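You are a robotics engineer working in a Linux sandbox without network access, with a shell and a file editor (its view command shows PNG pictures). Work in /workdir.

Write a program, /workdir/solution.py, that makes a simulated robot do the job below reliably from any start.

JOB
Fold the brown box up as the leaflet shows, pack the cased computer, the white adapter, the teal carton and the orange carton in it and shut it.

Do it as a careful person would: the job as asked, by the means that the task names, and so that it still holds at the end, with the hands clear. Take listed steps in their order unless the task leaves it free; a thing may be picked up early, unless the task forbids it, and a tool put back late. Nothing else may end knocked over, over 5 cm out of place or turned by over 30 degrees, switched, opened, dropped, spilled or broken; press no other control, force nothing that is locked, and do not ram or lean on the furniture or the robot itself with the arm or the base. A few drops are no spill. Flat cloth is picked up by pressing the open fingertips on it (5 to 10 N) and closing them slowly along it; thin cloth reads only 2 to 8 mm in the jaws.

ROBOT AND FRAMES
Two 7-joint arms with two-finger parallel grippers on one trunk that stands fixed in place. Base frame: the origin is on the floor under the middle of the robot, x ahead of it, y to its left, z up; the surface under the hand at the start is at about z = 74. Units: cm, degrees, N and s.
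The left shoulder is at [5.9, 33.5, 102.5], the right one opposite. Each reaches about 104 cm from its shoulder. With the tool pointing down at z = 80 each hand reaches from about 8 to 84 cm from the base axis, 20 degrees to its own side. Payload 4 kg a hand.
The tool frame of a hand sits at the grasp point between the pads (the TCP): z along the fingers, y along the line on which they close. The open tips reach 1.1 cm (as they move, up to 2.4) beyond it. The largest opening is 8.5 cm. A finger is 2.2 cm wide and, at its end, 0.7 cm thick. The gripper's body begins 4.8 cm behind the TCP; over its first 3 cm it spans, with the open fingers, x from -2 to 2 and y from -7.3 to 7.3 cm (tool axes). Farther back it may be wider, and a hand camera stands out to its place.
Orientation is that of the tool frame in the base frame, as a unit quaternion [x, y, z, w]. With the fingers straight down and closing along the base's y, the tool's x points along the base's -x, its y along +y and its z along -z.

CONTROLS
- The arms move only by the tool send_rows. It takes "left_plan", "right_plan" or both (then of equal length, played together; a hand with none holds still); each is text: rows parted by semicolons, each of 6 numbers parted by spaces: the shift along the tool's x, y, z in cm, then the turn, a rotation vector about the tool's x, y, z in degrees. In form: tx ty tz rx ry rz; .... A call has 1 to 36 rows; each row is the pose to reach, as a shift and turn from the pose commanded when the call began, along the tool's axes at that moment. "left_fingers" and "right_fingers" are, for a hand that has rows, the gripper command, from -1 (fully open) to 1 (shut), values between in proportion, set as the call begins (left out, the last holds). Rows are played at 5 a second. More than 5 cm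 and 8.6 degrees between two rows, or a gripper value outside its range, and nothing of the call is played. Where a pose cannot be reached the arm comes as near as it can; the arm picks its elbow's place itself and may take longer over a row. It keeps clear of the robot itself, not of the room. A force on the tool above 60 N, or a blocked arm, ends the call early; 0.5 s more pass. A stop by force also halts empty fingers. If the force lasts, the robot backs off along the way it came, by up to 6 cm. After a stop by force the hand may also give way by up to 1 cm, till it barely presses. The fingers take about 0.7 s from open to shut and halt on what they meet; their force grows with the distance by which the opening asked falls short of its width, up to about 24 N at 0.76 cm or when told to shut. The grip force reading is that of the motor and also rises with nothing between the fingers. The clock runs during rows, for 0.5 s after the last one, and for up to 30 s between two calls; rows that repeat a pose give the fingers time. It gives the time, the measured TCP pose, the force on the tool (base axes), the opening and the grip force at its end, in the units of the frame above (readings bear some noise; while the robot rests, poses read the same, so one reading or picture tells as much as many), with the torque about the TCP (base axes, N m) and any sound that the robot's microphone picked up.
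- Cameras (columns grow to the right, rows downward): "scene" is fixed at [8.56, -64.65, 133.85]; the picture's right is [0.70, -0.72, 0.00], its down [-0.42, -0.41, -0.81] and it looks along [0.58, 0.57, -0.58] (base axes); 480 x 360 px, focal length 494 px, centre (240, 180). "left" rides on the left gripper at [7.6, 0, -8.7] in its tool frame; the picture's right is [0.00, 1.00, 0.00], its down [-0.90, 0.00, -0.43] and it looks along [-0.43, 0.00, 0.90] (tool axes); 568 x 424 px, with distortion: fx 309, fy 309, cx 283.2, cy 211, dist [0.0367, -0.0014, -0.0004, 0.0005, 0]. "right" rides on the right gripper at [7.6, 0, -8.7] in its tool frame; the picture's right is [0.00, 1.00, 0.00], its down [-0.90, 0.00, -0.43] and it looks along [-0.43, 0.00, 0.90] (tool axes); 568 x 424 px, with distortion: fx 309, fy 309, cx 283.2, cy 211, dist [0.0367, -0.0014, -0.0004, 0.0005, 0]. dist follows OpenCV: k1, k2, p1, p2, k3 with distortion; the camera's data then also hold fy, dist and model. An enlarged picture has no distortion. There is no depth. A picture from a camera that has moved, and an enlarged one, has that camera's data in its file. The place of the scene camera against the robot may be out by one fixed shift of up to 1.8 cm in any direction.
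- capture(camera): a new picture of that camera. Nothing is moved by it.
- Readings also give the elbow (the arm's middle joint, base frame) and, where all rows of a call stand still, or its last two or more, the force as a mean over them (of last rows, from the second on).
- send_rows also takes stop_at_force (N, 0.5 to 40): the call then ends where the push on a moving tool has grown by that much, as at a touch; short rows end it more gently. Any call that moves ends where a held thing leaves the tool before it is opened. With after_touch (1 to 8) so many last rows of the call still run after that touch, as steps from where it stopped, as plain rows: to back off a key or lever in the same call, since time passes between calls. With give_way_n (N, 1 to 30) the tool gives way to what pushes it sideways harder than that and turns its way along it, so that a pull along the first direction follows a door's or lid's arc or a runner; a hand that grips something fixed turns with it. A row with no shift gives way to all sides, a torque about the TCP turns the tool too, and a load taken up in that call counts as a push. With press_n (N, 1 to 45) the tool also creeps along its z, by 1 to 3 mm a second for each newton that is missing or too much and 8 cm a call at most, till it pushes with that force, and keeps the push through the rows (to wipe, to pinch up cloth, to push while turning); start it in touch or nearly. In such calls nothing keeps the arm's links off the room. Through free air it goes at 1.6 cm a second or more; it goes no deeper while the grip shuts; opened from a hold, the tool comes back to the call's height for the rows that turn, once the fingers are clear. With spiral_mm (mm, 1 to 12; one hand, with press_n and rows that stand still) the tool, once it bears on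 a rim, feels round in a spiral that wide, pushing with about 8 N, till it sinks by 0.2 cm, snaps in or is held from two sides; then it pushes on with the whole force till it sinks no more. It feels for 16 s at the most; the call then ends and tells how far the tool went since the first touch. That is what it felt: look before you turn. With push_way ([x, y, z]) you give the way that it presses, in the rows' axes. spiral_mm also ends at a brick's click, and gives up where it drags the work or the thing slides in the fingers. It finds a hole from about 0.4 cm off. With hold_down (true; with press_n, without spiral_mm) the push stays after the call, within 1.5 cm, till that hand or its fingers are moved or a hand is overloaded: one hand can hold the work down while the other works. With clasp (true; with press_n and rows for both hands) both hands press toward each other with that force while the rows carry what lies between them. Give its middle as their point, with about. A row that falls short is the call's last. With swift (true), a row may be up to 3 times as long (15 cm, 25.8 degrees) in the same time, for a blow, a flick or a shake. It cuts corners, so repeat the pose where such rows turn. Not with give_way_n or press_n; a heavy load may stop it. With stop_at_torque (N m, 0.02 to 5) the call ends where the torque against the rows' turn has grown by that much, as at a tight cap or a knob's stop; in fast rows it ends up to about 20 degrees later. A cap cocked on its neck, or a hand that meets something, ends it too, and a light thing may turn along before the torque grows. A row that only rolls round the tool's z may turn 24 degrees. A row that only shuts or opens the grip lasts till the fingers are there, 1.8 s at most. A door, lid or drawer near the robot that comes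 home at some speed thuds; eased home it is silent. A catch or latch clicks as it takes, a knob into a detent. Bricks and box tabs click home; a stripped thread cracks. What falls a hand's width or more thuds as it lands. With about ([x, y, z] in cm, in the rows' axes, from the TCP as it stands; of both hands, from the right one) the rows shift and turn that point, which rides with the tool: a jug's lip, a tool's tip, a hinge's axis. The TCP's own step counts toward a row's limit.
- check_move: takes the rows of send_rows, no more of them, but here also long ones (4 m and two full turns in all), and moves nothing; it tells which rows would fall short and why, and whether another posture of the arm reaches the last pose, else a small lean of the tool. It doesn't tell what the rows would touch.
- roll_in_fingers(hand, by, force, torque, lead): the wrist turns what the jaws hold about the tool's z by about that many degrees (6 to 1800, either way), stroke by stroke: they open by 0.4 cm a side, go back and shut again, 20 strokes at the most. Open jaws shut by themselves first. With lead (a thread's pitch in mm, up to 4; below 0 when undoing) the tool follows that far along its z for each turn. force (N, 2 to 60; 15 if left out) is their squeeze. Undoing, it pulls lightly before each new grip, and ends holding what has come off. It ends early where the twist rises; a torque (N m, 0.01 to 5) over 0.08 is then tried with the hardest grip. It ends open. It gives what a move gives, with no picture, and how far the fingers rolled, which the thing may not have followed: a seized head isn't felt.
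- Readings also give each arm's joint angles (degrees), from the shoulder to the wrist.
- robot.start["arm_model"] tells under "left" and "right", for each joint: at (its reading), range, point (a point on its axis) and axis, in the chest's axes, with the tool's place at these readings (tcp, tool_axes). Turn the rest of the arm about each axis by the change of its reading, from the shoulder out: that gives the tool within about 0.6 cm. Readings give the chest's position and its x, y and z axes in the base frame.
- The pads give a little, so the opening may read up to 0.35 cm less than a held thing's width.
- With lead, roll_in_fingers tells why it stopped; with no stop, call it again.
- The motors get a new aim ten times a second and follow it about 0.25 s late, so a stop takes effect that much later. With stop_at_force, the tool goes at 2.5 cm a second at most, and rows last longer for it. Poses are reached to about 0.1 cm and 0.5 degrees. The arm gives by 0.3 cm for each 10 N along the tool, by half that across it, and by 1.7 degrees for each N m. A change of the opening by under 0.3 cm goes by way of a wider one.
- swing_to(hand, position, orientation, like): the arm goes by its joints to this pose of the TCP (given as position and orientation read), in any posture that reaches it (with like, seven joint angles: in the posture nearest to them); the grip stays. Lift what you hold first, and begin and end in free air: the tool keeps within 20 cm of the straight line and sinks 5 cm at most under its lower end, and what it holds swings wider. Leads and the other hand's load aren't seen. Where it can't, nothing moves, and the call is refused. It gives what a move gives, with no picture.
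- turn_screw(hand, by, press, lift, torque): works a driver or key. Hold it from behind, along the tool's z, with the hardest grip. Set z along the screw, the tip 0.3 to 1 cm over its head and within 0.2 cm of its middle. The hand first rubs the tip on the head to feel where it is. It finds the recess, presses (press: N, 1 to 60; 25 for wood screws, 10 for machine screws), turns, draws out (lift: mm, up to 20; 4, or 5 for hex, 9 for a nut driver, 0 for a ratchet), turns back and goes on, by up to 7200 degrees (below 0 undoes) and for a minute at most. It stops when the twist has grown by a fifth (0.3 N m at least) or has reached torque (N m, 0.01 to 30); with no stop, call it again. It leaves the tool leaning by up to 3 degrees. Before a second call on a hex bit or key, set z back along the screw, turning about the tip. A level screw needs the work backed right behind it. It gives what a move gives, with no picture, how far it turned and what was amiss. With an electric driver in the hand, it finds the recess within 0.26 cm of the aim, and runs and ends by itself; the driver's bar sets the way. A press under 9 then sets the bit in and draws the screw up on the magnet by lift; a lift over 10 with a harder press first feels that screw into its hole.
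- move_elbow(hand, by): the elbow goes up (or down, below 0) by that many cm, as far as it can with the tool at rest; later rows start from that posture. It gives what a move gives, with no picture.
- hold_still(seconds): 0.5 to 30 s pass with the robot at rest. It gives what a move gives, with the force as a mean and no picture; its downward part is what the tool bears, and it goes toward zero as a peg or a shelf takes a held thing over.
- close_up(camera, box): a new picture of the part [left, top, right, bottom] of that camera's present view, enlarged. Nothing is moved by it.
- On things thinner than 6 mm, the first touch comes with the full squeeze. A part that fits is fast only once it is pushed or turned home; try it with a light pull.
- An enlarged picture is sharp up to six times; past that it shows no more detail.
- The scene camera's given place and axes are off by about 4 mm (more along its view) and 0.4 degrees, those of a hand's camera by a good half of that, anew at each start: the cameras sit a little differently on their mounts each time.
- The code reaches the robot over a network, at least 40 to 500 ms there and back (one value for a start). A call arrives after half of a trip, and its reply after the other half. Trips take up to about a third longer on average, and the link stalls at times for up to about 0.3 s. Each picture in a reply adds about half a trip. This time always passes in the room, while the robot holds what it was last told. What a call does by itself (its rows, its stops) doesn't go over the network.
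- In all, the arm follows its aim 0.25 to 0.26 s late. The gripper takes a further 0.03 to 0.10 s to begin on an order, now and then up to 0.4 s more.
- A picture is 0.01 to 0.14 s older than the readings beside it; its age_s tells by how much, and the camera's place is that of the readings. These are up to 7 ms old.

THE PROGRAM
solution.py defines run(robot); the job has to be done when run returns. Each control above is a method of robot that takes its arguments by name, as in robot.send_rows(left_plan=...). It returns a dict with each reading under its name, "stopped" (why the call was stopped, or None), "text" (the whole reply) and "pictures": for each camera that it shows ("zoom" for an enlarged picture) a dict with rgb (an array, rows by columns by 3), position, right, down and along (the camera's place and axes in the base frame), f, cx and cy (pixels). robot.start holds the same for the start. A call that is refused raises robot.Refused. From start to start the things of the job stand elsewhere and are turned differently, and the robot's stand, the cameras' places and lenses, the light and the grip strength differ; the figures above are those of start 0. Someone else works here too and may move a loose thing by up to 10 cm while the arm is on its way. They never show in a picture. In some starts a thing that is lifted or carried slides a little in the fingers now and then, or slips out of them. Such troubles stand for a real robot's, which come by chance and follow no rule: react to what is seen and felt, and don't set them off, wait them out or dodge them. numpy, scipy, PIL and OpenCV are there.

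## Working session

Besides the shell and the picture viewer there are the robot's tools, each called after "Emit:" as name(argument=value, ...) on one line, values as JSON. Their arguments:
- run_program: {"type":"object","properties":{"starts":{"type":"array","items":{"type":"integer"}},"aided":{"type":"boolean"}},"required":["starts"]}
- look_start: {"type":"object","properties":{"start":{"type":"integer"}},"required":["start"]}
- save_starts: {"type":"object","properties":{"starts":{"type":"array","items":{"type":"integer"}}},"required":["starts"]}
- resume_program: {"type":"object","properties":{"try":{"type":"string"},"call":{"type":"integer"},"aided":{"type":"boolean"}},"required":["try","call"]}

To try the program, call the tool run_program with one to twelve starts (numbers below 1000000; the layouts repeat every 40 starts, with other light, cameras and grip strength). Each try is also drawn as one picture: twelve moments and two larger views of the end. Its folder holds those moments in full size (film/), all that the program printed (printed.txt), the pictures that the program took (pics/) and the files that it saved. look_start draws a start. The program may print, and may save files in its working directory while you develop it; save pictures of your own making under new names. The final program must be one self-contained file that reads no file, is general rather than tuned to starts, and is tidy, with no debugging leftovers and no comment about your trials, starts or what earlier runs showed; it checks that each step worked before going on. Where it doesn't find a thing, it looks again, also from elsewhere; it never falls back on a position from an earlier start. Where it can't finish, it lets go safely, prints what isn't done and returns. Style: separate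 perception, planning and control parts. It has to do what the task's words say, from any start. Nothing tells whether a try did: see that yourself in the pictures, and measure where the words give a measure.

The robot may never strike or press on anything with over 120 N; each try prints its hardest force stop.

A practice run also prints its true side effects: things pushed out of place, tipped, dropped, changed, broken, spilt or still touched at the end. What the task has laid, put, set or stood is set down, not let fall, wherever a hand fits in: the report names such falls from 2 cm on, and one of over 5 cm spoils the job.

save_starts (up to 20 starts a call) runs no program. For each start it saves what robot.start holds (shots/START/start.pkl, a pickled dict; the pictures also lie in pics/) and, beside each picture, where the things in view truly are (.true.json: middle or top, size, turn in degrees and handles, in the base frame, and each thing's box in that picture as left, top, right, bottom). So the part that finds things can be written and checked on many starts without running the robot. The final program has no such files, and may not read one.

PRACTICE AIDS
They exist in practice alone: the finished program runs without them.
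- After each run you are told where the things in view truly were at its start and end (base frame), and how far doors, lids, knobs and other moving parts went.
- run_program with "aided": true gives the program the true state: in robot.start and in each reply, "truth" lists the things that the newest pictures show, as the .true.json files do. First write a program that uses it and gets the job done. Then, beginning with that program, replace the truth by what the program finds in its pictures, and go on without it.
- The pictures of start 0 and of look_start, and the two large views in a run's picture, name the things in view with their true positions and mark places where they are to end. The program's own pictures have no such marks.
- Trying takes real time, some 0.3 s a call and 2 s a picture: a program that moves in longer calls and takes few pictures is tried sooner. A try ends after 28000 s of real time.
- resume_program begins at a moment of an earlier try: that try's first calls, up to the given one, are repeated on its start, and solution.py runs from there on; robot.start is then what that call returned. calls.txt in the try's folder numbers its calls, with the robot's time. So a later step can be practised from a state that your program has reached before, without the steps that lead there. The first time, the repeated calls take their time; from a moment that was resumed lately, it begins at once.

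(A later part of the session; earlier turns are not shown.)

```bash
cd /workdir; cat src/d_ctl.py; sed -n 1,330p src/e_job.py
```

```text
# ======================================================================================
# Control
# ======================================================================================

class Slipped(Trouble):
    """What a hand held has left its fingers."""


class Rig:
    """Moves the hands through poses given in the room, and reads them."""

    def __init__(self, robot):
        self.robot = robot
        self.reply = robot.start
        self.aim = {hand: self.pose(hand) for hand in HANDS}
        self.cameras = {hand: Camera() for hand in HANDS}
        self.holding = set()         # hands that have to keep up their push through other moves

    def call(self, name, **arguments):
        try:
            reply = getattr(self.robot, name)(**arguments)
        except self.robot.Refused as refusal:
            raise Trouble(f'{name} was refused: {refusal}') from refusal
        if 'left_position' in reply:
            self.reply = reply
        return reply

    def pose(self, hand):
        return (np.array(self.reply[hand + '_position'], float),
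                Rotation.from_quat(self.reply[hand + '_orientation']).as_matrix())

    def point(self, hand, part=TIP):
        position, axes = self.pose(hand)
        return position + axes @ part

    def force(self, hand):
        return np.array(self.reply.get(hand + '_mean force', self.reply[hand + '_ft_force']), float)

    def opening(self, hand):
        return float(np.clip(self.reply[hand + '_opening'], 0, OPEN))

    def trim(self, hand):
        """Count further moves from where the free hand really is, which takes out its standing error."""
        self.aim[hand] = self.pose(hand)

    def look(self, hand):
        return View(self.call('capture', camera=hand)['pictures'][hand], self.cameras[hand])

    def swing(self, hand, pose):
        self.call('swing_to', hand=hand, position=pose[0].tolist(), like=POSTURE[hand],
                  orientation=Rotation.from_matrix(pose[1]).as_quat().tolist())
        self.trim(hand)

    def unwind(self, hand):
        """High over the table: if the arm has turned its elbow or wrist over, swing it back."""
        joints = self.reply[hand + '_joint angles']
        if abs(joints[0]) > 80 or abs(joints[2]) > 120 or min(joints[1], joints[5]) < -5:
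            self.swing(hand, self.aim[hand])

    def rows(self, paths, step):
        """Each hand's path, cut into equally many steps that are short enough to be played."""
        rows = {hand: [self.aim[hand]] for hand in paths}
        for index in range(max(map(len, paths.values()))):
            legs = {hand: (rows[hand][-1], path[min(index, len(path) - 1)]) for hand, path in paths.items()}
            count = max(max(np.linalg.norm(b[0] - a[0]) / step,
                            np.degrees(Rotation.from_matrix(a[1].T @ b[1]).magnitude()) / 8.3)
                        for a, b in legs.values())
            count = max(1, int(np.ceil(count)))
            for hand, (a, b) in legs.items():
                rows[hand] += [blend(a, b, (i + 1) / count) for i in range(count)]
        return [dict(zip(rows, row)) for row in zip(*rows.values())][1:]

    def plan_text(self, hand, rows):
        position, axes = self.aim[hand]
        steps = [np.r_[(row[hand][0] - position) @ axes,
                       np.degrees(Rotation.from_matrix(axes.T @ row[hand][1]).as_rotvec())] for row in rows]
        return '; '.join(' '.join(f'{value:.3f}' for value in step) for step in steps)

    def play(self, paths, openings=None, step=4.5, touch=None, carrying=False):
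        """Run the paths of one or both hands. False if a touch of `touch` newtons ended them."""
        paths = {**{hand: [self.aim[hand]] for hand in self.holding}, **paths}
        rows = self.rows(paths, step)
        for row in rows:
            if gap_between(*[hand_balls(row.get(hand, self.aim[hand]), self.opening(hand)) for hand in HANDS]) < -1:
                raise Trouble('the hands would meet')
        options = {hand + '_fingers': 1 - 2 * opening / OPEN for hand, opening in (openings or {}).items()}
        if touch:
            options['stop_at_force'] = touch
        for _ in range(12):
            plans = {hand + '_plan': self.plan_text(hand, rows[:36]) for hand in paths}
            reply = self.call('send_rows', **plans, **options)
            why = reply['stopped'] or ('out of reach' if 'out of reach' in reply['text'] else None)
            if why is None:
                self.aim.update(rows[:36][-1])
                rows = rows[36:]
                if not rows:
                    return True
                continue
            for hand in paths:
                self.trim(hand)
            if touch and 'as was asked' in why:
                return False
            if 'left the tool' not in why:
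                raise Trouble(f'a move ended early: {why}')
            if carrying:
                raise Slipped('a thing slipped out of the fingers')
            # Card that slides off a pad is taken for a lost thing; the move just goes on.
            done = max(0, int(why.split('row ')[1].split()[0]) - 2)
            rows = self.rows({hand: [row[hand] for row in rows[min(done, len(rows) - 1):]] for hand in paths}, step)
        raise Trouble('a move was stopped again and again')

    def move(self, hand, path, opening=None, rest=0, **options):
        """Move one hand along a pose or a list of them, then keep the last for `rest` seconds."""
        path = path if isinstance(path, list) else [path]
        openings = None if opening is None else {hand: opening}
        return self.play({hand: path + path[-1:] * round(rest * 5)}, openings, **options)

    def approach(self, hand, path, opening=None):
        """Move to a pose just short of contact, and come to rest there exactly."""
        self.move(hand, path, opening, rest=0.4)
        self.trim(hand)

    def grip(self, hand, opening):
        self.move(hand, self.aim[hand], opening, rest=0.4)
        return self.opening(hand)

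    def press(self, hand, pose, force):
        """Hold something down with the shut fingertips, which touch it at `pose`."""
        self.approach(hand, [raised(pose, height) for height in (5, 3, 1.6, 1.2)], 0)
        self.move(hand, [raised(pose, height) for height in (0.6, 0.2, -0.1, -0.3, -0.5)], rest=0.4)
        for wanted in (0.65 * force, force, force, force, force):
            felt = self.force(hand)
            if felt[2] > 0.9 * force and np.hypot(*felt[:2]) < 4:
                break
            position, axes = self.aim[hand]
            give = np.clip((felt - UP * wanted) / (16, 16, 22), -0.9, 0.9)
            self.move(hand, (position + give, axes), rest=0.4)
        self.holding.add(hand)
        if self.force(hand)[2] < 0.6 * force:
            raise Trouble('there is nothing under the fingers to hold down')

    def lift(self, hand, height):
        """Take off any push, then raise the fingertips straight up to this height over the table."""
        self.holding.discard(hand)
        here = self.pose(hand)
        rise = max(0.7, TABLE + height - self.point(hand)[2])
        self.move(hand, [blend(self.aim[hand], here, 0.5), here, raised(here, 0.7), raised(here, rise)], rest=0.2)
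        self.trim(hand)


# ======================================================================================
# The job, step by step
# ======================================================================================

class Flap:
    """A flap that lies flat, as one pad of the open right or left hand works on it.

    Its places are (outward from the crease, up, along the crease), for the end of that pad.
    """

    def __init__(self, job, hand, crease, outward, length, axes):
        self.rig, self.box, self.hand = job.rig, job.box, hand
        self.crease, self.outward = np.array(crease, float), outward
        self.length, self.axes = length, axes

    def part(self):
        return pad_edge(self.axes, self.outward, OPEN)

    def at(self, out, up, along=0.0):
        point = self.crease + self.outward * out + UP * (up + dip(self.axes)) + np.cross(UP, self.outward) * along
        return self.box.pose(point, self.axes, self.part())

    def go(self, places, **options):
        """Move through these places; gives the force on the hand in the box frame."""
        self.rig.move(self.hand, [self.at(*place) for place in places], OPEN, **options)
        return self.rig.force(self.hand) @ self.box.axes

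    def catch(self, force, curve, sink=0.1):
        """Press the pad on the cut edge and bend the flap up along `curve`. True if it came along."""
        edge, out = self.length, self.length - force / 15
        self.rig.approach(self.hand, [self.at(edge + 0.9, 3), self.at(edge + 0.9, 1.2)], OPEN)
        felt = self.go([(edge + 0.9, 0.6), (edge + 0.9, 0.2), (edge + 0.8, -sink), (edge + 0.1, -sink),
                        ((edge + out) / 2, -sink), (out, -sink)], rest=0.4)
        for _ in range(4):
            push = felt @ self.outward - 0.5 * max(felt[2], 0)
            if push > 0.85 * force:
                break
            out -= min((force - push) / 12, 0.8)
            felt = self.go([(out, -sink)], rest=0.4)
        met = (self.box.local(self.rig.point(self.hand, self.part())) - self.crease) @ self.outward
        self.crease += self.outward * np.clip(met + 0.1 - edge, -1.0, 0.6)
        return self.go([(place - 0.1 - (met - out), up) for place, up in curve]) @ self.outward > 2

    def fold_over(self, force, angle, radius, dwell, along):
        """Bend the flap up till a finger gets under it, then hold it well past upright, for it to set."""
        edge = self.length
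        curve = [(edge * cosd(a), edge * sind(a)) for a in range(3, 34, 3)]
        self.go([(edge + 0.9, 7)])
        for _ in range(6):
            caught = self.catch(force, curve)
            self.go([curve[-1], (edge + 0.9, curve[-1][1])])
            if caught:
                break
        else:
            return False
        self.go([(edge + 0.9, 0.3), (edge + 0.5, 0.1)]
                + [(edge * cosd(a) - 0.45, max(0.1, edge * sind(a) - 1.0)) for a in (10, 20, 28, 36, 44, 52, 60)])
        over = [(*flap_arc(radius, a), along * min(1, (a - 60) / 40)) for a in [*range(70, angle, 10), angle]]
        held = np.linalg.norm(self.go(over, rest=0.4)) > 2
        if held:
            self.go(over[-1:], rest=dwell)
        self.go([(*flap_arc(radius + 0.2, a), along) for a in (125, 100)] + [(1, edge + 0.5, along), (1.5, 8, along)])
        return held


def patch(xs, ys, zs):
    return np.array([(x, y, z) for x in xs for y in ys for z in zs], float)


class Job:
    def __init__(self, robot):
        self.rig = Rig(robot)
        self.mat = None
        self.box = None
        self.shape = FLAT
        self.places = {}             # where each thing was last seen
        self.carrier = None          # the hand that has a thing in it
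        self.fallen = set()          # things that have slipped and not been set down since
        self.pin = None              # the point of the box that the left hand last held down

    # ---- looking ---------------------------------------------------------------------

    def overview(self, first=False):
        """Find the mat and the blank from high up; gives the views that show them."""
        rig = self.rig
        for x, y in ((42, -5), (50, -5), (44, 8), (48, -9)):
            poses = {hand: camera_at(ROOM, (x, y + offset, 52), hand_axes(0, 35, 180))
                     for hand, offset in (('left', 17), ('right', -17))}
            if first:
                for hand in HANDS:
                    rig.swing(hand, poses[hand])
            rig.play({hand: [poses[hand]] * 3 for hand in HANDS}, dict.fromkeys(HANDS, 0))
            views = [rig.look(hand) for hand in HANDS]
            self.mat = self.mat or find_mat(views)
            rough = search_box(views, FLAT)
            self.box = rough and fit_box(views, rough, FLAT)
            if self.mat and self.box:
                return views
        raise Trouble('the blank was not found')

    def view_box(self, y, x=2, opening=0):
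        """A view straight down from the right hand's camera, which stands over this point of the box."""
        self.rig.move('right', camera_at(self.box, (x, y, 31), hand_axes(180, 25, 0)), opening, rest=0.4)
        return self.rig.look('right')

    def measure(self, y, shape=None, opening=0):
        """Look where the box is now; gives the view."""
        self.shape = shape or self.shape
        for x, further in ((2, 0), (6, 3), (-1, 6)):
            view = self.view_box(y + further, x, opening)
            box = fit_box([view], self.box, self.shape, self.pin if 'left' in self.rig.holding else None)
            if box is None:
                rough = search_box([view], self.shape)
                box = rough and fit_box([view], rough, self.shape)
            if box:
                self.box = box
                return view
        raise Trouble('the box was lost from sight')

    def survey(self, items):
        """Find these things on the table with the left hand's camera; gives those not found."""
        mat, best = self.mat, dict.fromkeys(items, Sighting(None, 0.0))
        for x, y in ((4, 16), (13, 8), (-2, 24)):
            eye = (mat.near + x, max(mat.left - y, 0), 48)
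            self.rig.move('left', camera_at(ROOM, eye, hand_axes(0, 35, 180)), OPEN, rest=0.4)
            view = self.rig.look('left')
            for item in items:
                if best[item].score < 0.58:
                    seen = find_item(view, item, (mat.near - 3, mat.far + 10),
                                     (self.box.origin[1] - 10, mat.left + 3))
                    best[item] = max(best[item], seen, key=lambda sighting: sighting.score)
            if min(sighting.score for sighting in best.values()) >= 0.58:
                break
        self.rig.move('left', PARKED)
        self.rig.unwind('left')
        self.places.update({item: best[item].frame for item in items if best[item].score > 0.35})
        return [item for item in items if best[item].score <= 0.35]

    def find_near(self, view, item, point, radius, floor):
        seen = find_item(view, item, point[0] + np.array([-radius, radius]),
                         point[1] + np.array([-radius, radius]), floor)
        return seen.frame if seen.score > 0.35 else None

    # ---- the blank -------------------------------------------------------------------

    def line_up(self):
        """Drag the blank, under a fingertip of each hand, to where it is folded."""
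        self.overview(first=True)
        self.survey(ITEMS)
        goal = folding_place(self.mat, self.places)
        spots = {'left': (0, -8), 'right': (0, 14)}
        axes = {'left': hand_axes(0, 20, 120), 'right': hand_axes(0, 8, 220)}

        def finger(hand, frame, height):
            return ROOM.pose(resting(frame.world((*spots[hand], CARD + height)) - ROOM.origin, axes[hand]), axes[hand])

        for _ in range(8):
            stroke = drag_stroke(self.box, goal)
            path = ([(self.box, height) for height in (6, 2, 1, 0.2, -0.2)] + [(frame, -0.2) for frame in stroke]
                    + [(stroke[-1], height) for height in (-0.2, 0.7, 6)])
            self.rig.play({hand: [finger(hand, *place) for place in path] for hand in HANDS}, dict.fromkeys(HANDS, 0))
            views = self.overview()
            left = self.box.offset_to(goal)
            if np.hypot(*left[:2]) < 1.2 and abs(left[2]) < 3:
                return self.calibrate(views)
        raise Trouble('the blank could not be lined up')

    def calibrate(self, views):
        """Views of the flat blank from several sides tell how the cameras really sit on the hands."""
        views = views + [self.view_box(7, 4)]
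        turned = leaned_to_reach(self.box, 'right', (4, 13, 18), hand_axes(90, 8, -90))
        self.rig.move('right', camera_at(self.box, (4, 21, 30), turned), rest=0.4)
        views.append(self.rig.look('right'))
        self.box = fit_box(views, self.box, FLAT, calibrate=True) or self.box

    def hold(self, x, y, force, top=CARD):
        """The left hand holds the box down at this point, leaning out of the right hand's way."""
        axes = leaned_to_reach(self.box, 'left', (x, y, top), hand_axes(-90, 32, -90))
        self.rig.move('left', self.box.pose((x, y, 10), axes), 0)
        self.rig.press('left', self.box.pose(resting((x, y, top), axes), axes), force)
        self.pin = (x, y, 0)

    def fold_sides(self):
        self.hold(0, -1.5, 27)
        self.measure(9)
        for side in (1, -1):
            for _ in range(3):
                axes = hand_axes(90, 5, 90 - 90 * side)
                self.rig.move('right', self.box.pose((11.5 * side, 6, 8), axes), OPEN)
                flap = Flap(self, 'right', (HALF_X * side, 0.5, 0), X * side, WALL, axes)
                held = flap.fold_over(12, 146, 3.0, 13, 3 * side)
                view = self.measure(9, SIDES_UP)
                if held and card_share(view, self.box, patch([13.3 * side], range(-6, 7), [CARD])) < 0.5:
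                    break
            else:
                raise Trouble('a side would not stay up')
        self.rig.lift('left', 8)

    def fold_ear(self, side, end):
        box = self.box
        axes = leaned_to_reach(box, 'right', (12 * side, 10 * end, 2), hand_axes(90))

        def at(angle, height=2.0):
            return box.pose((*ear_face(side, end, angle), height), axes)

        self.rig.approach('right', at(-20, 6.5), 0)
        self.rig.move('right', [at(angle) for angle in (-20, *range(0, 91, 15), *np.linspace(105, 148, 5))], rest=3)
        self.rig.move('right', [at(123), at(98, 4), at(98, 6.5)])

    def right_side_up(self, side):
        """Push a side upright again, as folding its ears has pulled it outward."""
        axes = leaned_to_reach(self.box, 'right', (12.5 * side, 3, 2.8), hand_axes(90))
        path = [(12.5, 6.5), (12.5, 2.8), (11, 2.8)] + [(10.1, 2.8)] * 5 + [(11, 2.8), (12, 3), (12, 6.5)]
        self.rig.move('right', [self.box.pose((x * side, 3, z), axes) for x, z in path])

    def fold_ears(self):
        self.hold(0, -14, 18)
        self.measure(3)
        for side in (-1, 1):
            ends = (1, -1)
            for _ in range(3):
                for end in ends:
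                    self.fold_ear(side, end)
                self.right_side_up(side)
                view = self.measure(3)
                ends = [end for end in (1, -1) if card_share(view, self.box, patch(
                    [10.1 * side], np.linspace(9.5, 11, 6) * end, (2.2, 2.6, 3.0))) > 0.6]
                if not ends:
                    break
            else:
                raise Trouble('an ear would not stay in')
        self.rig.lift('left', 8)

    def raise_front(self):
        """The left hand gets a finger under the front wall and stands it up against the ears."""
        rig, box = self.rig, self.box
        axes = hand_axes(90, 30, 90)
        rig.move('right', box.pose((0, 2, 10), axes), 0)
        rig.press('right', box.pose(resting((0, 2, CARD), axes), axes), 25)
        for _ in range(3):
            flap = Flap(self, 'left', (0, -HALF_Y, 0), -Y, 8.8, hand_axes(180, 5, -90))
            flap.go([(9.7, 7)])
            flap.catch(9, [(8.78, 0.3), (8.75, 0.7), (8.65, 1.3), (8.45, 2), (8.15, 2.6), (7.75, 3.2),
                           (7.2, 3.8), (6.5, 4.3)], sink=0)
            flap.go([(6.5, 4.3), (9.7, 4.3)])
            flap.axes = hand_axes(180, 27, -90)
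            rig.approach('left', [flap.at(9.7, 3), flap.at(9.7, 2)])
            flap.go([(9.4, 0.3), (8.3, 0.3), (7.9, 1.2), (7.3, 2), (6.4, 2.4), (5.4, 1.5), (4.6, 0.5), (4.2, 0.5)],
                    step=0.6)
            arc = [flap_arc(*place) for place in ((3.9, 20), (3.7, 35), (3.5, 50), (3.4, 65), (3.3, 80), (3.3, 92))]
            held = flap.go(arc, step=0.5, rest=3)[1] < -1.5
            flap.go([(2, 3.6), (5, 4), (9, 6), (9, 10)])
            if held:
                return rig.lift('right', 8)
        raise Trouble('the front wall would not come up')

    def clamp_side(self):
        """The right hand holds the light tray in place by its near side."""
        axes = hand_axes(90, 25, 90)
        self.rig.approach('right', self.box.pose((10.1, -0.5, 7), axes), 3.5)
        self.rig.move('right', [self.box.pose((x, -0.5, 1.3), axes) for x in (10.1, HALF_X)])
        if not 0.1 < self.rig.grip('right', 0) < 0.7:
            raise Trouble('the side of the tray is not between the fingers')
        self.rig.holding.add('right')

    def crease_front(self):
        """Press just beyond the top of the front wall till it lies on the ears, so that the crease there sets."""
        rig, box = self.rig, self.box
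        axes = leaned_to_reach(box, 'left', (0, -4, 2), hand_axes(180), 0)

        def at(y, z):
            return box.pose((2, y, z + dip(axes)), axes)

        rig.approach('left', [at(-16, 11)] * 3 + [at(-16, 5)], 0)
        rig.move('left', [at(-11.5, 4.9), at(-9.5, 5.7), at(-8.2, 6.1)], step=1)
        rig.move('left', [at(-7.2, 6), at(-6.5, 5.6), at(-6.1, 5)], step=0.3)
        for y, z in ((-6.2, 4.2), (-6.3, 3.8), (-6.5, 3.4), (-6.9, 3.1)):
            rig.move('left', at(y, z), step=0.2, rest=0.6)
            if rig.point('left')[2] - TABLE - dip(axes) < 4.95:
                break
        rig.move('left', rig.aim['left'], rest=2)
        rig.move('left', [at(-6.4, 5.5), at(-9, 6.5), at(-13, 6.5)], step=1.5)

    def roll_front(self):
        """Take the inner wall by its end over the ears and down, without leaning on the ears."""
        box = self.box

        def at(y, z, lean):
            axes = leaned_to_reach(box, 'left', (0, -4, 2), hand_axes(180, lean, -90), 0)
            return box.pose((2, y, z + dip(axes)), axes, tip_edge(axes, -Y))

        self.rig.approach('left', at(-13, 6.2, 45), 0)
        self.rig.move('left', [at(-9.3, 6.4, 45), at(-7.2, 6.6, 45)], step=1)
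        for place in ((-5.5, 6.1, 40), (-4.8, 5.2, 35), (-4.9, 4.2, 28), (-5, 3, 20)):
            self.rig.move('left', at(*place), step=0.4)
        self.rig.move('left', at(-5.3, 1.9, 12), step=0.4, rest=2)
        self.rig.move('left', [at(-4.4, 3.5, 12), at(-4.6, 5.5, 20), at(-6, 8, 30), at(-13, 10, 45)])

    def pinch_front(self):
        """Stand the front wall up with one pad and squeeze the inner wall to it with the other.

        Toward the end the hand leans out, so that the inner pad lifts the tabs over the floor.
        """
        rig, box = self.rig, self.box

        def at(y, z, lean, opening):
            axes = leaned_to_reach(box, 'left', (0, -7, 2), hand_axes(180, lean, -90), 0)
            return box.pose((1, y, z + dip(axes)), axes, pad_edge(axes, -Y, max(opening, 1)))

        rig.approach('left', [at(-15, 9, 45, 4.5), at(-15, 2.6, 45, 4.5)], 4.5)
        rig.move('left', at(-7.55, 2.5, 45, 4.5), step=1)
        for opening, z, lean in ((4.5, 2.3, 29), (4.1, 2, 18), (3.6, 1.5, 9), (3.2, 0.7, 0), (2.4, 0.6, 0),
                                 (1.7, 0.6, 3), (1, 0.6, 8), (0, 0.6, 13)):
            rig.move('left', at(-7.55, z, lean, opening), opening, rest=0.2)
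        rig.move('left', rig.aim['left'], rest=1)
        rig.move('left', at(-7.55, 0.6, 0, 0), rest=2)
        for opening in (0.9, 1.25, 1.6, 3, 5.5):
            rig.grip('left', opening)
        rig.lift('left', 9)

    def seat_front(self):
        """Press on top of the doubled wall, which drives its tabs into the slots."""
        axes = leaned_to_reach(self.box, 'left', (0, -7, 4.4), hand_axes(180), 0)

        def at(z):
            return self.box.pose((0, -6.95, z + dip(axes)), axes)

        self.rig.approach('left', [at(9)] * 3 + [at(5.5)], 0)
```

```bash
cd /workdir; sed -n 330,720p src/e_job.py
```

```text
        self.rig.approach('left', [at(9)] * 3 + [at(5.5)], 0)
        for z in (4.2, 3.8):
            self.rig.move('left', at(z), rest=0.4)
        seated = self.rig.force('left')[2] > 3 and self.rig.point('left')[2] - TABLE - dip(axes) < 4.8
        self.rig.move('left', [at(5), at(9)])
        return seated

    def front_stands(self):
        """Whether the front wall stays upright by itself."""
        self.rig.move('left', self.box.pose((0, -24, 14), hand_axes(180, 20, -60)))
        view = self.measure(3, FRONT_UP)
        return card_share(view, self.box, patch(range(-7, 8), (-10.5, -11), [0])) < 0.3

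    def lock_front(self):
        rig = self.rig
        self.measure(9, FRONT_UP)
        for attempt in range(4):
            self.clamp_side()
            if attempt == 0:
                self.crease_front()
                self.roll_front()
            self.pinch_front()
            rig.holding.discard('right')
            rig.grip('right', 3)
            rig.lift('right', 8)
            if self.front_stands() and self.seat_front():
                self.shape = TRAY_MADE
                return
        raise Trouble('the front wall would not lock')

    # ---- packing ---------------------------------------------------------------------

    def floor_under(self, item):
        return CARD if in_tray(self.box, self.places[item]) else 0.0

    def obstacles(self, item):
        others = [Obstacle(place, cuboid(other.size)) for other, place in self.places.items() if other != item]
        return others + tray_walls(self.box)

    def grasp_for(self, hand, item, for_tray):
        return best_grasp(hand, item, self.places[item], self.floor_under(item), self.obstacles(item),
                          self.mat, for_tray)

    def fit_for_tray(self, item):
        """Whether the right hand can take the thing, as it lies, straight into the tray."""
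        grasp = self.grasp_for('right', item, True)
        return grasp is not None and grasp.cost < 20 and self.places[item].origin[1] < 12

    def park(self, hand):
        here = self.rig.aim[hand]
        clear = raised(here, max(0, TABLE + 14 - here[0][2]))
        away = PARKED if hand == 'left' else camera_at(self.box, (2, 10, 31), hand_axes(180, 25, 0))
        if np.linalg.norm(away[0] - here[0]) > 1:
            self.rig.move(hand, [clear, away])
        self.rig.unwind(hand)

    def pick(self, hand, item, for_tray):
        """Look from just above the thing till two looks agree, then grip and lift it."""
        rig = self.rig
        height = 7.0
        for _ in range(8):
            grasp = self.grasp_for(hand, item, for_tray)
            if grasp is None or (for_tray and grasp.cost > 45):
                return None
            while gap_to(hand_balls(raised(grasp.pose, height), OPEN), self.obstacles(item)) < 0.3:
                height += 0.5
            far = np.linalg.norm((grasp.pose[0] - rig.aim[hand][0])[:2]) > 12
            rig.approach(hand, [raised(grasp.pose, 12)] * int(far) + [raised(grasp.pose, height)], OPEN)
            before = self.places[item]
            seen = self.find_near(rig.look(hand), item, before.origin, 12, self.floor_under(item))
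            if seen is None:
                return None
            self.places[item] = seen
            change = before.offset_to(seen)
            steady = np.hypot(*change[:2]) < 0.5 and abs(wrap(change[2], 180)) < 7
            if steady and height < 7:
                break
            height = 3.5 if np.hypot(*change[:2]) < 3 else 7.0
        else:
            return None
        pose = (grasp.pose[0] + (*change[:2], 0), turn(UP, wrap(change[2], 180)) @ grasp.pose[1])
        rig.move(hand, raised(pose, height), grasp.opening, rest=0.2)
        if rig.move(hand, pose, touch=7, rest=0.2) and abs(rig.grip(hand, 0) + 0.15 - grasp.width) < 0.8:
            self.carrier = hand
            return pose
        rig.grip(hand, grasp.opening)
        rig.lift(hand, 10)
        return None

    def set_down(self, hand, pose, carry):
        """Carry the thing over to `pose` and lower it till it stands. False if it met something else."""
        rig = self.rig
        here = rig.aim[hand]
        rig.move(hand, [raised(here, max(0, pose[0][2] + carry - here[0][2])), raised(pose, carry)],
                 rest=0.4, step=2.5, carrying=True)
        rig.trim(hand)
        width = rig.opening(hand)
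        if width < 2:
            raise Slipped('the fingers are empty')
        touched = not rig.move(hand, raised(pose, -0.6), touch=4, carrying=True)
        if touched and rig.pose(hand)[0][2] > pose[0][2] + 1.5:
            return False
        rig.grip(hand, min(OPEN, width + 0.9))
        self.carrier = None
        rig.lift(hand, 8)
        return True

    def set_aside(self, hand, item, pose):
        """Stand the thing, which was gripped at `pose`, on the spot that both hands reach."""
        shift = handover_spot(self.box, self.obstacles(item)) - self.places[item].origin
        target = (pose[0] + shift - UP * self.floor_under(item), pose[1])
        if not self.set_down(hand, target, 5.4 if self.floor_under(item) or hand == 'right' else 4.0):
            raise Trouble(f'there is no room to stand the {item.name}')
        self.places[item] = self.places[item].moved((*shift[:2], 0))

    def into_tray(self, item):
        """One try at taking a thing from where it was last seen to its place in the tray."""
        if not self.fit_for_tray(item):
            hand = 'right' if self.floor_under(item) else 'left'
            self.park('left' if hand == 'right' else 'right')
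            pose = self.pick(hand, item, False)
            if pose is None:
                return
            self.set_aside(hand, item, pose)
        self.park('left')
        pose = self.pick('right', item, True)
        if pose is None:
            return
        spot = Frame(*self.box.world((*item.spot, 0))[:2], self.box.yaw)
        target = grasp_pose(spot, CARD, self.box.axes @ hand_axes(item.heading), item.size[item.across])
        near = self.floor_under(item) and misplacement(self.box, item, self.places[item]) < 1.5
        if self.set_down('right', target, 1.5 if near else 5.1):
            self.fallen.discard(item)
        else:
            self.set_aside('right', item, pose)

    def check_tray(self, items):
        """Look into the tray; gives those of the things that are not in their places."""
        self.park('right')
        view = self.measure(2, opening=OPEN)
        amiss = []
        for item in items:
            seen = self.find_near(view, item, self.box.origin, 9, CARD)
            if seen and in_tray(self.box, seen):
                self.places[item] = seen
            if not seen or misplacement(self.box, item, seen) > 1.0 or item in self.fallen:
                amiss.append(item)
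        return amiss

    def pack(self):
        self.rig.lift('left', 14)
        self.park('left')
        waiting = self.check_tray(ITEMS)
        for _ in range(4 * len(ITEMS)):
            if not waiting:
                return
            item = waiting[0]
            loose = [thing for thing in waiting if thing not in self.places or not self.floor_under(thing)]
            self.park('right')
            if loose and item in self.survey(loose):
                raise Trouble(f'the {item.name} was not found')
            try:
                self.into_tray(item)
            except Slipped:
                self.rig.grip(self.carrier, OPEN)
                self.carrier = None
                self.fallen.add(item)
            self.park('left')
            waiting = self.check_tray(ITEMS)
        raise Trouble(f'the {waiting[0].name} could not be packed')

    # ---- the lid ---------------------------------------------------------------------

    def centre_tray(self):
        """The left hand draws the packed tray to the middle by its front wall."""
        rig = self.rig
        goal = closing_place(self.box)
        self.park('left')
        for _ in range(3):
            self.park('right')
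            box = self.box
            axes = leaned_to_reach(box, 'left', (0, -7, 2), hand_axes(180), 0)

            def at(frame, z):
                return frame.pose((1, -7.05, z + dip(axes)), axes)

            rig.approach('left', [at(box, 12), at(box, 6)], 2.5)
            if rig.move('left', at(box, 2.4), touch=6) and 0.6 < rig.grip('left', 0.3) < 1.4:
                self.box = goal
                rig.move('left', [at(box.moved(box.offset_to(goal) * t), 2.4) for t in np.linspace(0, 1, 16)], rest=0.4)
            rig.grip('left', 2.5)
            rig.lift('left', 10)
            rig.move('left', self.box.pose((0, -20, 14), hand_axes(180, 20, -60)))
            self.measure(9)
            if np.hypot(*self.box.offset_to(goal)[:2]) < 2.5:
                return
        raise Trouble('the tray could not be moved')

    def hold_tray(self):
        """Hold the tray down through the computer, the largest flat place in it."""
        computer = ITEMS[0]
        self.hold(computer.spot[0], computer.spot[1] - 1.3, 18, CARD + computer.size[2])

    def fold_back(self):
        """Raise the back wall by pulling on the lid's flap, then lay the lid down with that flap folded."""
        rig = self.rig
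        to_flap = WALL + LID
        self.hold_tray()
        for _ in range(3):
            self.measure(12)
            box = self.box

            def chord(radius, angle, lean, part=TIP):
                point = (0, HALF_Y + radius * cosd(angle), CARD / 2 + radius * sind(angle))
                return box.pose(point, hand_axes(180, lean, 90), part)

            edge = to_flap + FLAP
            flap = Flap(self, 'right', (0, HALF_Y, 0), Y, edge, hand_axes(180, 5, 90))
            flap.go([(edge + 0.9, 7)])
            if flap.catch(5.5, [(edge * cosd(a), edge * sind(a)) for a in range(2, 29, 2)], sink=0):
                under = ((20.7, 29, 14), (20.65, 30, 24), (20.55, 31, 34), (20.4, 33, 44), (19.9, 35, 47), (19.4, 36, 47))
                rig.move('right', [chord(*place, flap.part()) for place in under])
                rig.move('right', chord(18.3, 46, 40), 5, rest=0.2)
                if 0.1 < rig.grip('right', 0) < 0.7:
                    break
            rig.move('right', [chord(edge + 3, 40, 40), chord(edge + 5, 40, 20)], OPEN)
        else:
            raise Trouble("the lid's flap could not be gripped")
        for radius in np.arange(18.45, 19.4, 0.15):
            rig.move('right', chord(radius, 46, 44), rest=0.4)
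            if rig.force('right') @ box.axes @ (0, cosd(46), sind(46)) < -4:
                break
        rig.move('right', [chord(radius, a, 90 - a) for a in range(50, 103, 4)], rest=1)
        grip = radius - to_flap - 0.1
        down = [raised(chord(to_flap + 0.1, a, 0), grip) for a in (*range(96, 29, -4), *range(28, 0, -3))]
        rig.move('right', down)
        if not 0.1 < rig.opening('right') < 0.7:
            raise Trouble("the lid's flap slipped out of the fingers")
        rig.lift('left', 10)
        self.hold(0, 15, 27)
        rig.grip('right', 5)
        rig.lift('right', 8)

    def fold_wings(self):
        self.measure(21, FLAP_UP)
        for side, shape in ((-1, ONE_WING_UP), (1, WINGS_UP)):
            for _ in range(3):
                axes = hand_axes(90, 5, 90 - 90 * side)
                self.rig.move('right', self.box.pose((11.5 * side, 22, 8), axes), OPEN)
                flap = Flap(self, 'right', (LID_HALF_X * side, 19.5, 0), X * side, WING, axes)
                held = flap.fold_over(15, 174, 2.4, 6, 2.8 * side)
                view = self.measure(21, shape)
                if held and card_share(view, self.box, patch([11.9 * side], range(16, 24), [CARD])) < 0.5:
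                    break
            else:
                raise Trouble('a wing would not stay up')

    def raise_lid(self):
        """Swing the lid up by its near wing, which keeps it straight, so that the back wall's crease sets."""
        rig, box = self.rig, self.box
        hinge, axes = np.array([0, HALF_Y, CARD / 2]), hand_axes(-90, 42, 90)

        def at(angle, back=0.0):
            swing = turn(X, angle)
            point = np.array([LID_HALF_X, 18.5, 1.2]) - axes[:, 2] * back
            return box.pose(hinge + swing @ (point - hinge), swing @ axes)

        rig.approach('right', [box.pose((7, 26, 12), hand_axes(180, 20, 90)), at(0, 7)], 3.5)
        rig.move('right', at(0), rest=0.2)
        if not 0.1 < rig.grip('right', 0) < 0.7:
            raise Trouble("the lid's wing is not between the fingers")
        rig.lift('left', 10)
        self.hold_tray()
        rig.move('right', [at(angle) for angle in np.linspace(0, 88, 22)], rest=5)
        rig.move('right', [at(angle) for angle in range(82, 44, -6)])
        rig.grip('right', 3.5)
        rig.move('right', at(46, 7))
        rig.move('right', [box.pose((17, 17, 20), hand_axes(-120, 10, 90)),
                           box.pose((15, 27, 16), hand_axes(180, 35, 90))], 0)
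        rig.lift('left', 10)
        self.shape = LID_UP

    def measure_front(self):
        """Look where the tray is with the left hand's camera, as the lid is in the right one's way."""
        for x, y in ((2, -8), (5, -12), (-1, -10)):
            self.rig.move('left', camera_at(self.box, (x, y, 27), hand_axes(180, 25, 0)), OPEN, rest=0.4)
            box = fit_box([self.rig.look('left')], self.box, LID_UP)
            if box:
                self.box = box
                return
        raise Trouble('the tray was lost from sight')

    def tuck_lid(self):
        """One hand pushes the lid over; the other tucks its flap behind the front wall and presses it home."""
        rig, box = self.rig, self.box
        front = leaned_to_reach(box, 'left', (0, -7, 2), hand_axes(180, 25, -90), 0)
        stop = leaned_to_reach(box, 'left', (0, -7, 2), hand_axes(180, 45, -90), 0)

        def left(y, z, axes=front):
            return box.pose((0, y, z), axes, tip_edge(axes, Y))

        def right(y, z, lean=40):
            axes = hand_axes(180, lean, 90)
            return box.pose((0, y, z), axes, tip_edge(axes, -Y))

        def behind_lid(angle, radius=8):
            return right(HALF_Y - radius * sind(angle) + 0.15 * cosd(angle),
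                         WALL + radius * cosd(angle) + 0.15 * sind(angle), np.interp(angle, (0, 65), (45, 35)))

        def tuck(lid, flap, further):
            y, z = tuck_point(lid, flap)
            return left(y + further, z)

        rig.approach('left', [left(-10, 9, stop), left(-9, 3.3, stop)], 0)
        rig.move('left', left(-7.8, 3.3, stop), rest=0.2)
        rig.approach('right', [box.pose((8, 27, 8), hand_axes(180, 45, 90)), behind_lid(-65, 12)], 0)
        rig.move('right', [behind_lid(-45, 9)] + [behind_lid(a) for a in (-30, 0, 30, 45, 55, 62, 66)],
                 step=1.5, rest=0.2)
        rig.approach('left', [left(-11, 4, stop), left(-11, 10), left(*tuck_point(24, 52, 1.5))])
        rig.move('left', [tuck(24, 52, 0), tuck(22, 60, 0)], step=0.5, rest=0.2)
        rig.move('right', [right(2, 9), right(8, 7), right(9, 3.2), right(8.2, 3), right(7.55, 3)], step=1.5, rest=0.2)
        for place in ((21, 75, 0.3), (20, 90, 0.55), (18, 103, 0.8), (15, 106, 0.9), (12, 104, 0.9)):
            rig.move('left', tuck(*place), step=0.4)
        rig.move('left', [left(-6.5, 5.1), left(-7.5, 5.3), left(-8, 7)], step=0.6)
        rig.move('left', [left(-7, 10), left(-4.5, 10)])
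        rig.move('left', left(-4.5, 5.0), touch=9)
        home = box.local(rig.point('left'))[2] < 5.9
        if home:
            rig.move('left', left(-4.5, 4.5), rest=5)
        rig.move('left', left(-4.5, 9), step=0.6)
        rig.move('right', [right(9, 3), right(14, 4), right(24, 6)], step=2)
        rig.move('left', box.pose((0, -20, 16), front))
        return home

    def lid_is_down(self):
        """Seen from behind, a lid that has sprung up hides the mat beyond the front wall."""
        self.rig.move('right', [self.box.pose((4, 27, 16), hand_axes(150, 30, 90)),
                                camera_at(self.box, (0, 24, 26), hand_axes(90, 15, 90))], rest=3)
        view = self.rig.look('right')
        self.box = fit_box([view], self.box, SHUT) or self.box
        above = card_share(view, self.box, patch((-8, -7, -6, 6, 7, 8), [-6.4], (5.8, 6.1)))
        top = card_share(view, self.box, patch(range(-8, 9), range(-5, 1), [4.3]))
        return above < 0.3 and top > 0.6

    def shut(self):
        for _ in range(4):
            self.measure_front()
            home = self.tuck_lid()
            if self.lid_is_down() and home:
                return
            self.rig.move('right', self.box.pose((8, 29, 16), hand_axes(180, 35, 90)))
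        raise Trouble('the lid would not stay shut')

    def let_go(self):
        """Set down whatever is carried, release the box and take both hands up and away."""
        rig = self.rig

        def release(hand):
            rig.holding.discard(hand)
            rig.trim(hand)
            if hand == self.carrier:
                rig.move(hand, raised(rig.aim[hand], TABLE + 1 - rig.point(hand)[2]), touch=4)
            rig.grip(hand, min(OPEN, rig.opening(hand) + 1.5))

        for action in (release, lambda hand: rig.lift(hand, 20)):
            for hand in ('right', 'left'):
                try:
                    action(hand)
                except Trouble as trouble:
                    print(f'The {hand} hand could not be taken clear: {trouble}')


def run(robot):
    job = Job(robot)
    steps = [('line up the blank', job.line_up), ('fold the sides', job.fold_sides),
             ('fold the ears', job.fold_ears), ('raise the front wall', job.raise_front),
             ('lock the front wall', job.lock_front), ('pack the four things', job.pack),
             ('move the tray to the middle', job.centre_tray), ('fold the back wall and the flap', job.fold_back),
             ('fold the wings', job.fold_wings), ('raise the lid', job.raise_lid), ('shut the lid', job.shut)]
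    for index, (_, step) in enumerate(steps):
        try:
            step()
        except Trouble as trouble:
            print(f'Stopped: {trouble}. Not done: {", ".join(name for name, _ in steps[index:])}.')
            break
    else:
        print('The box is folded, packed and shut.')
    job.let_go()
```

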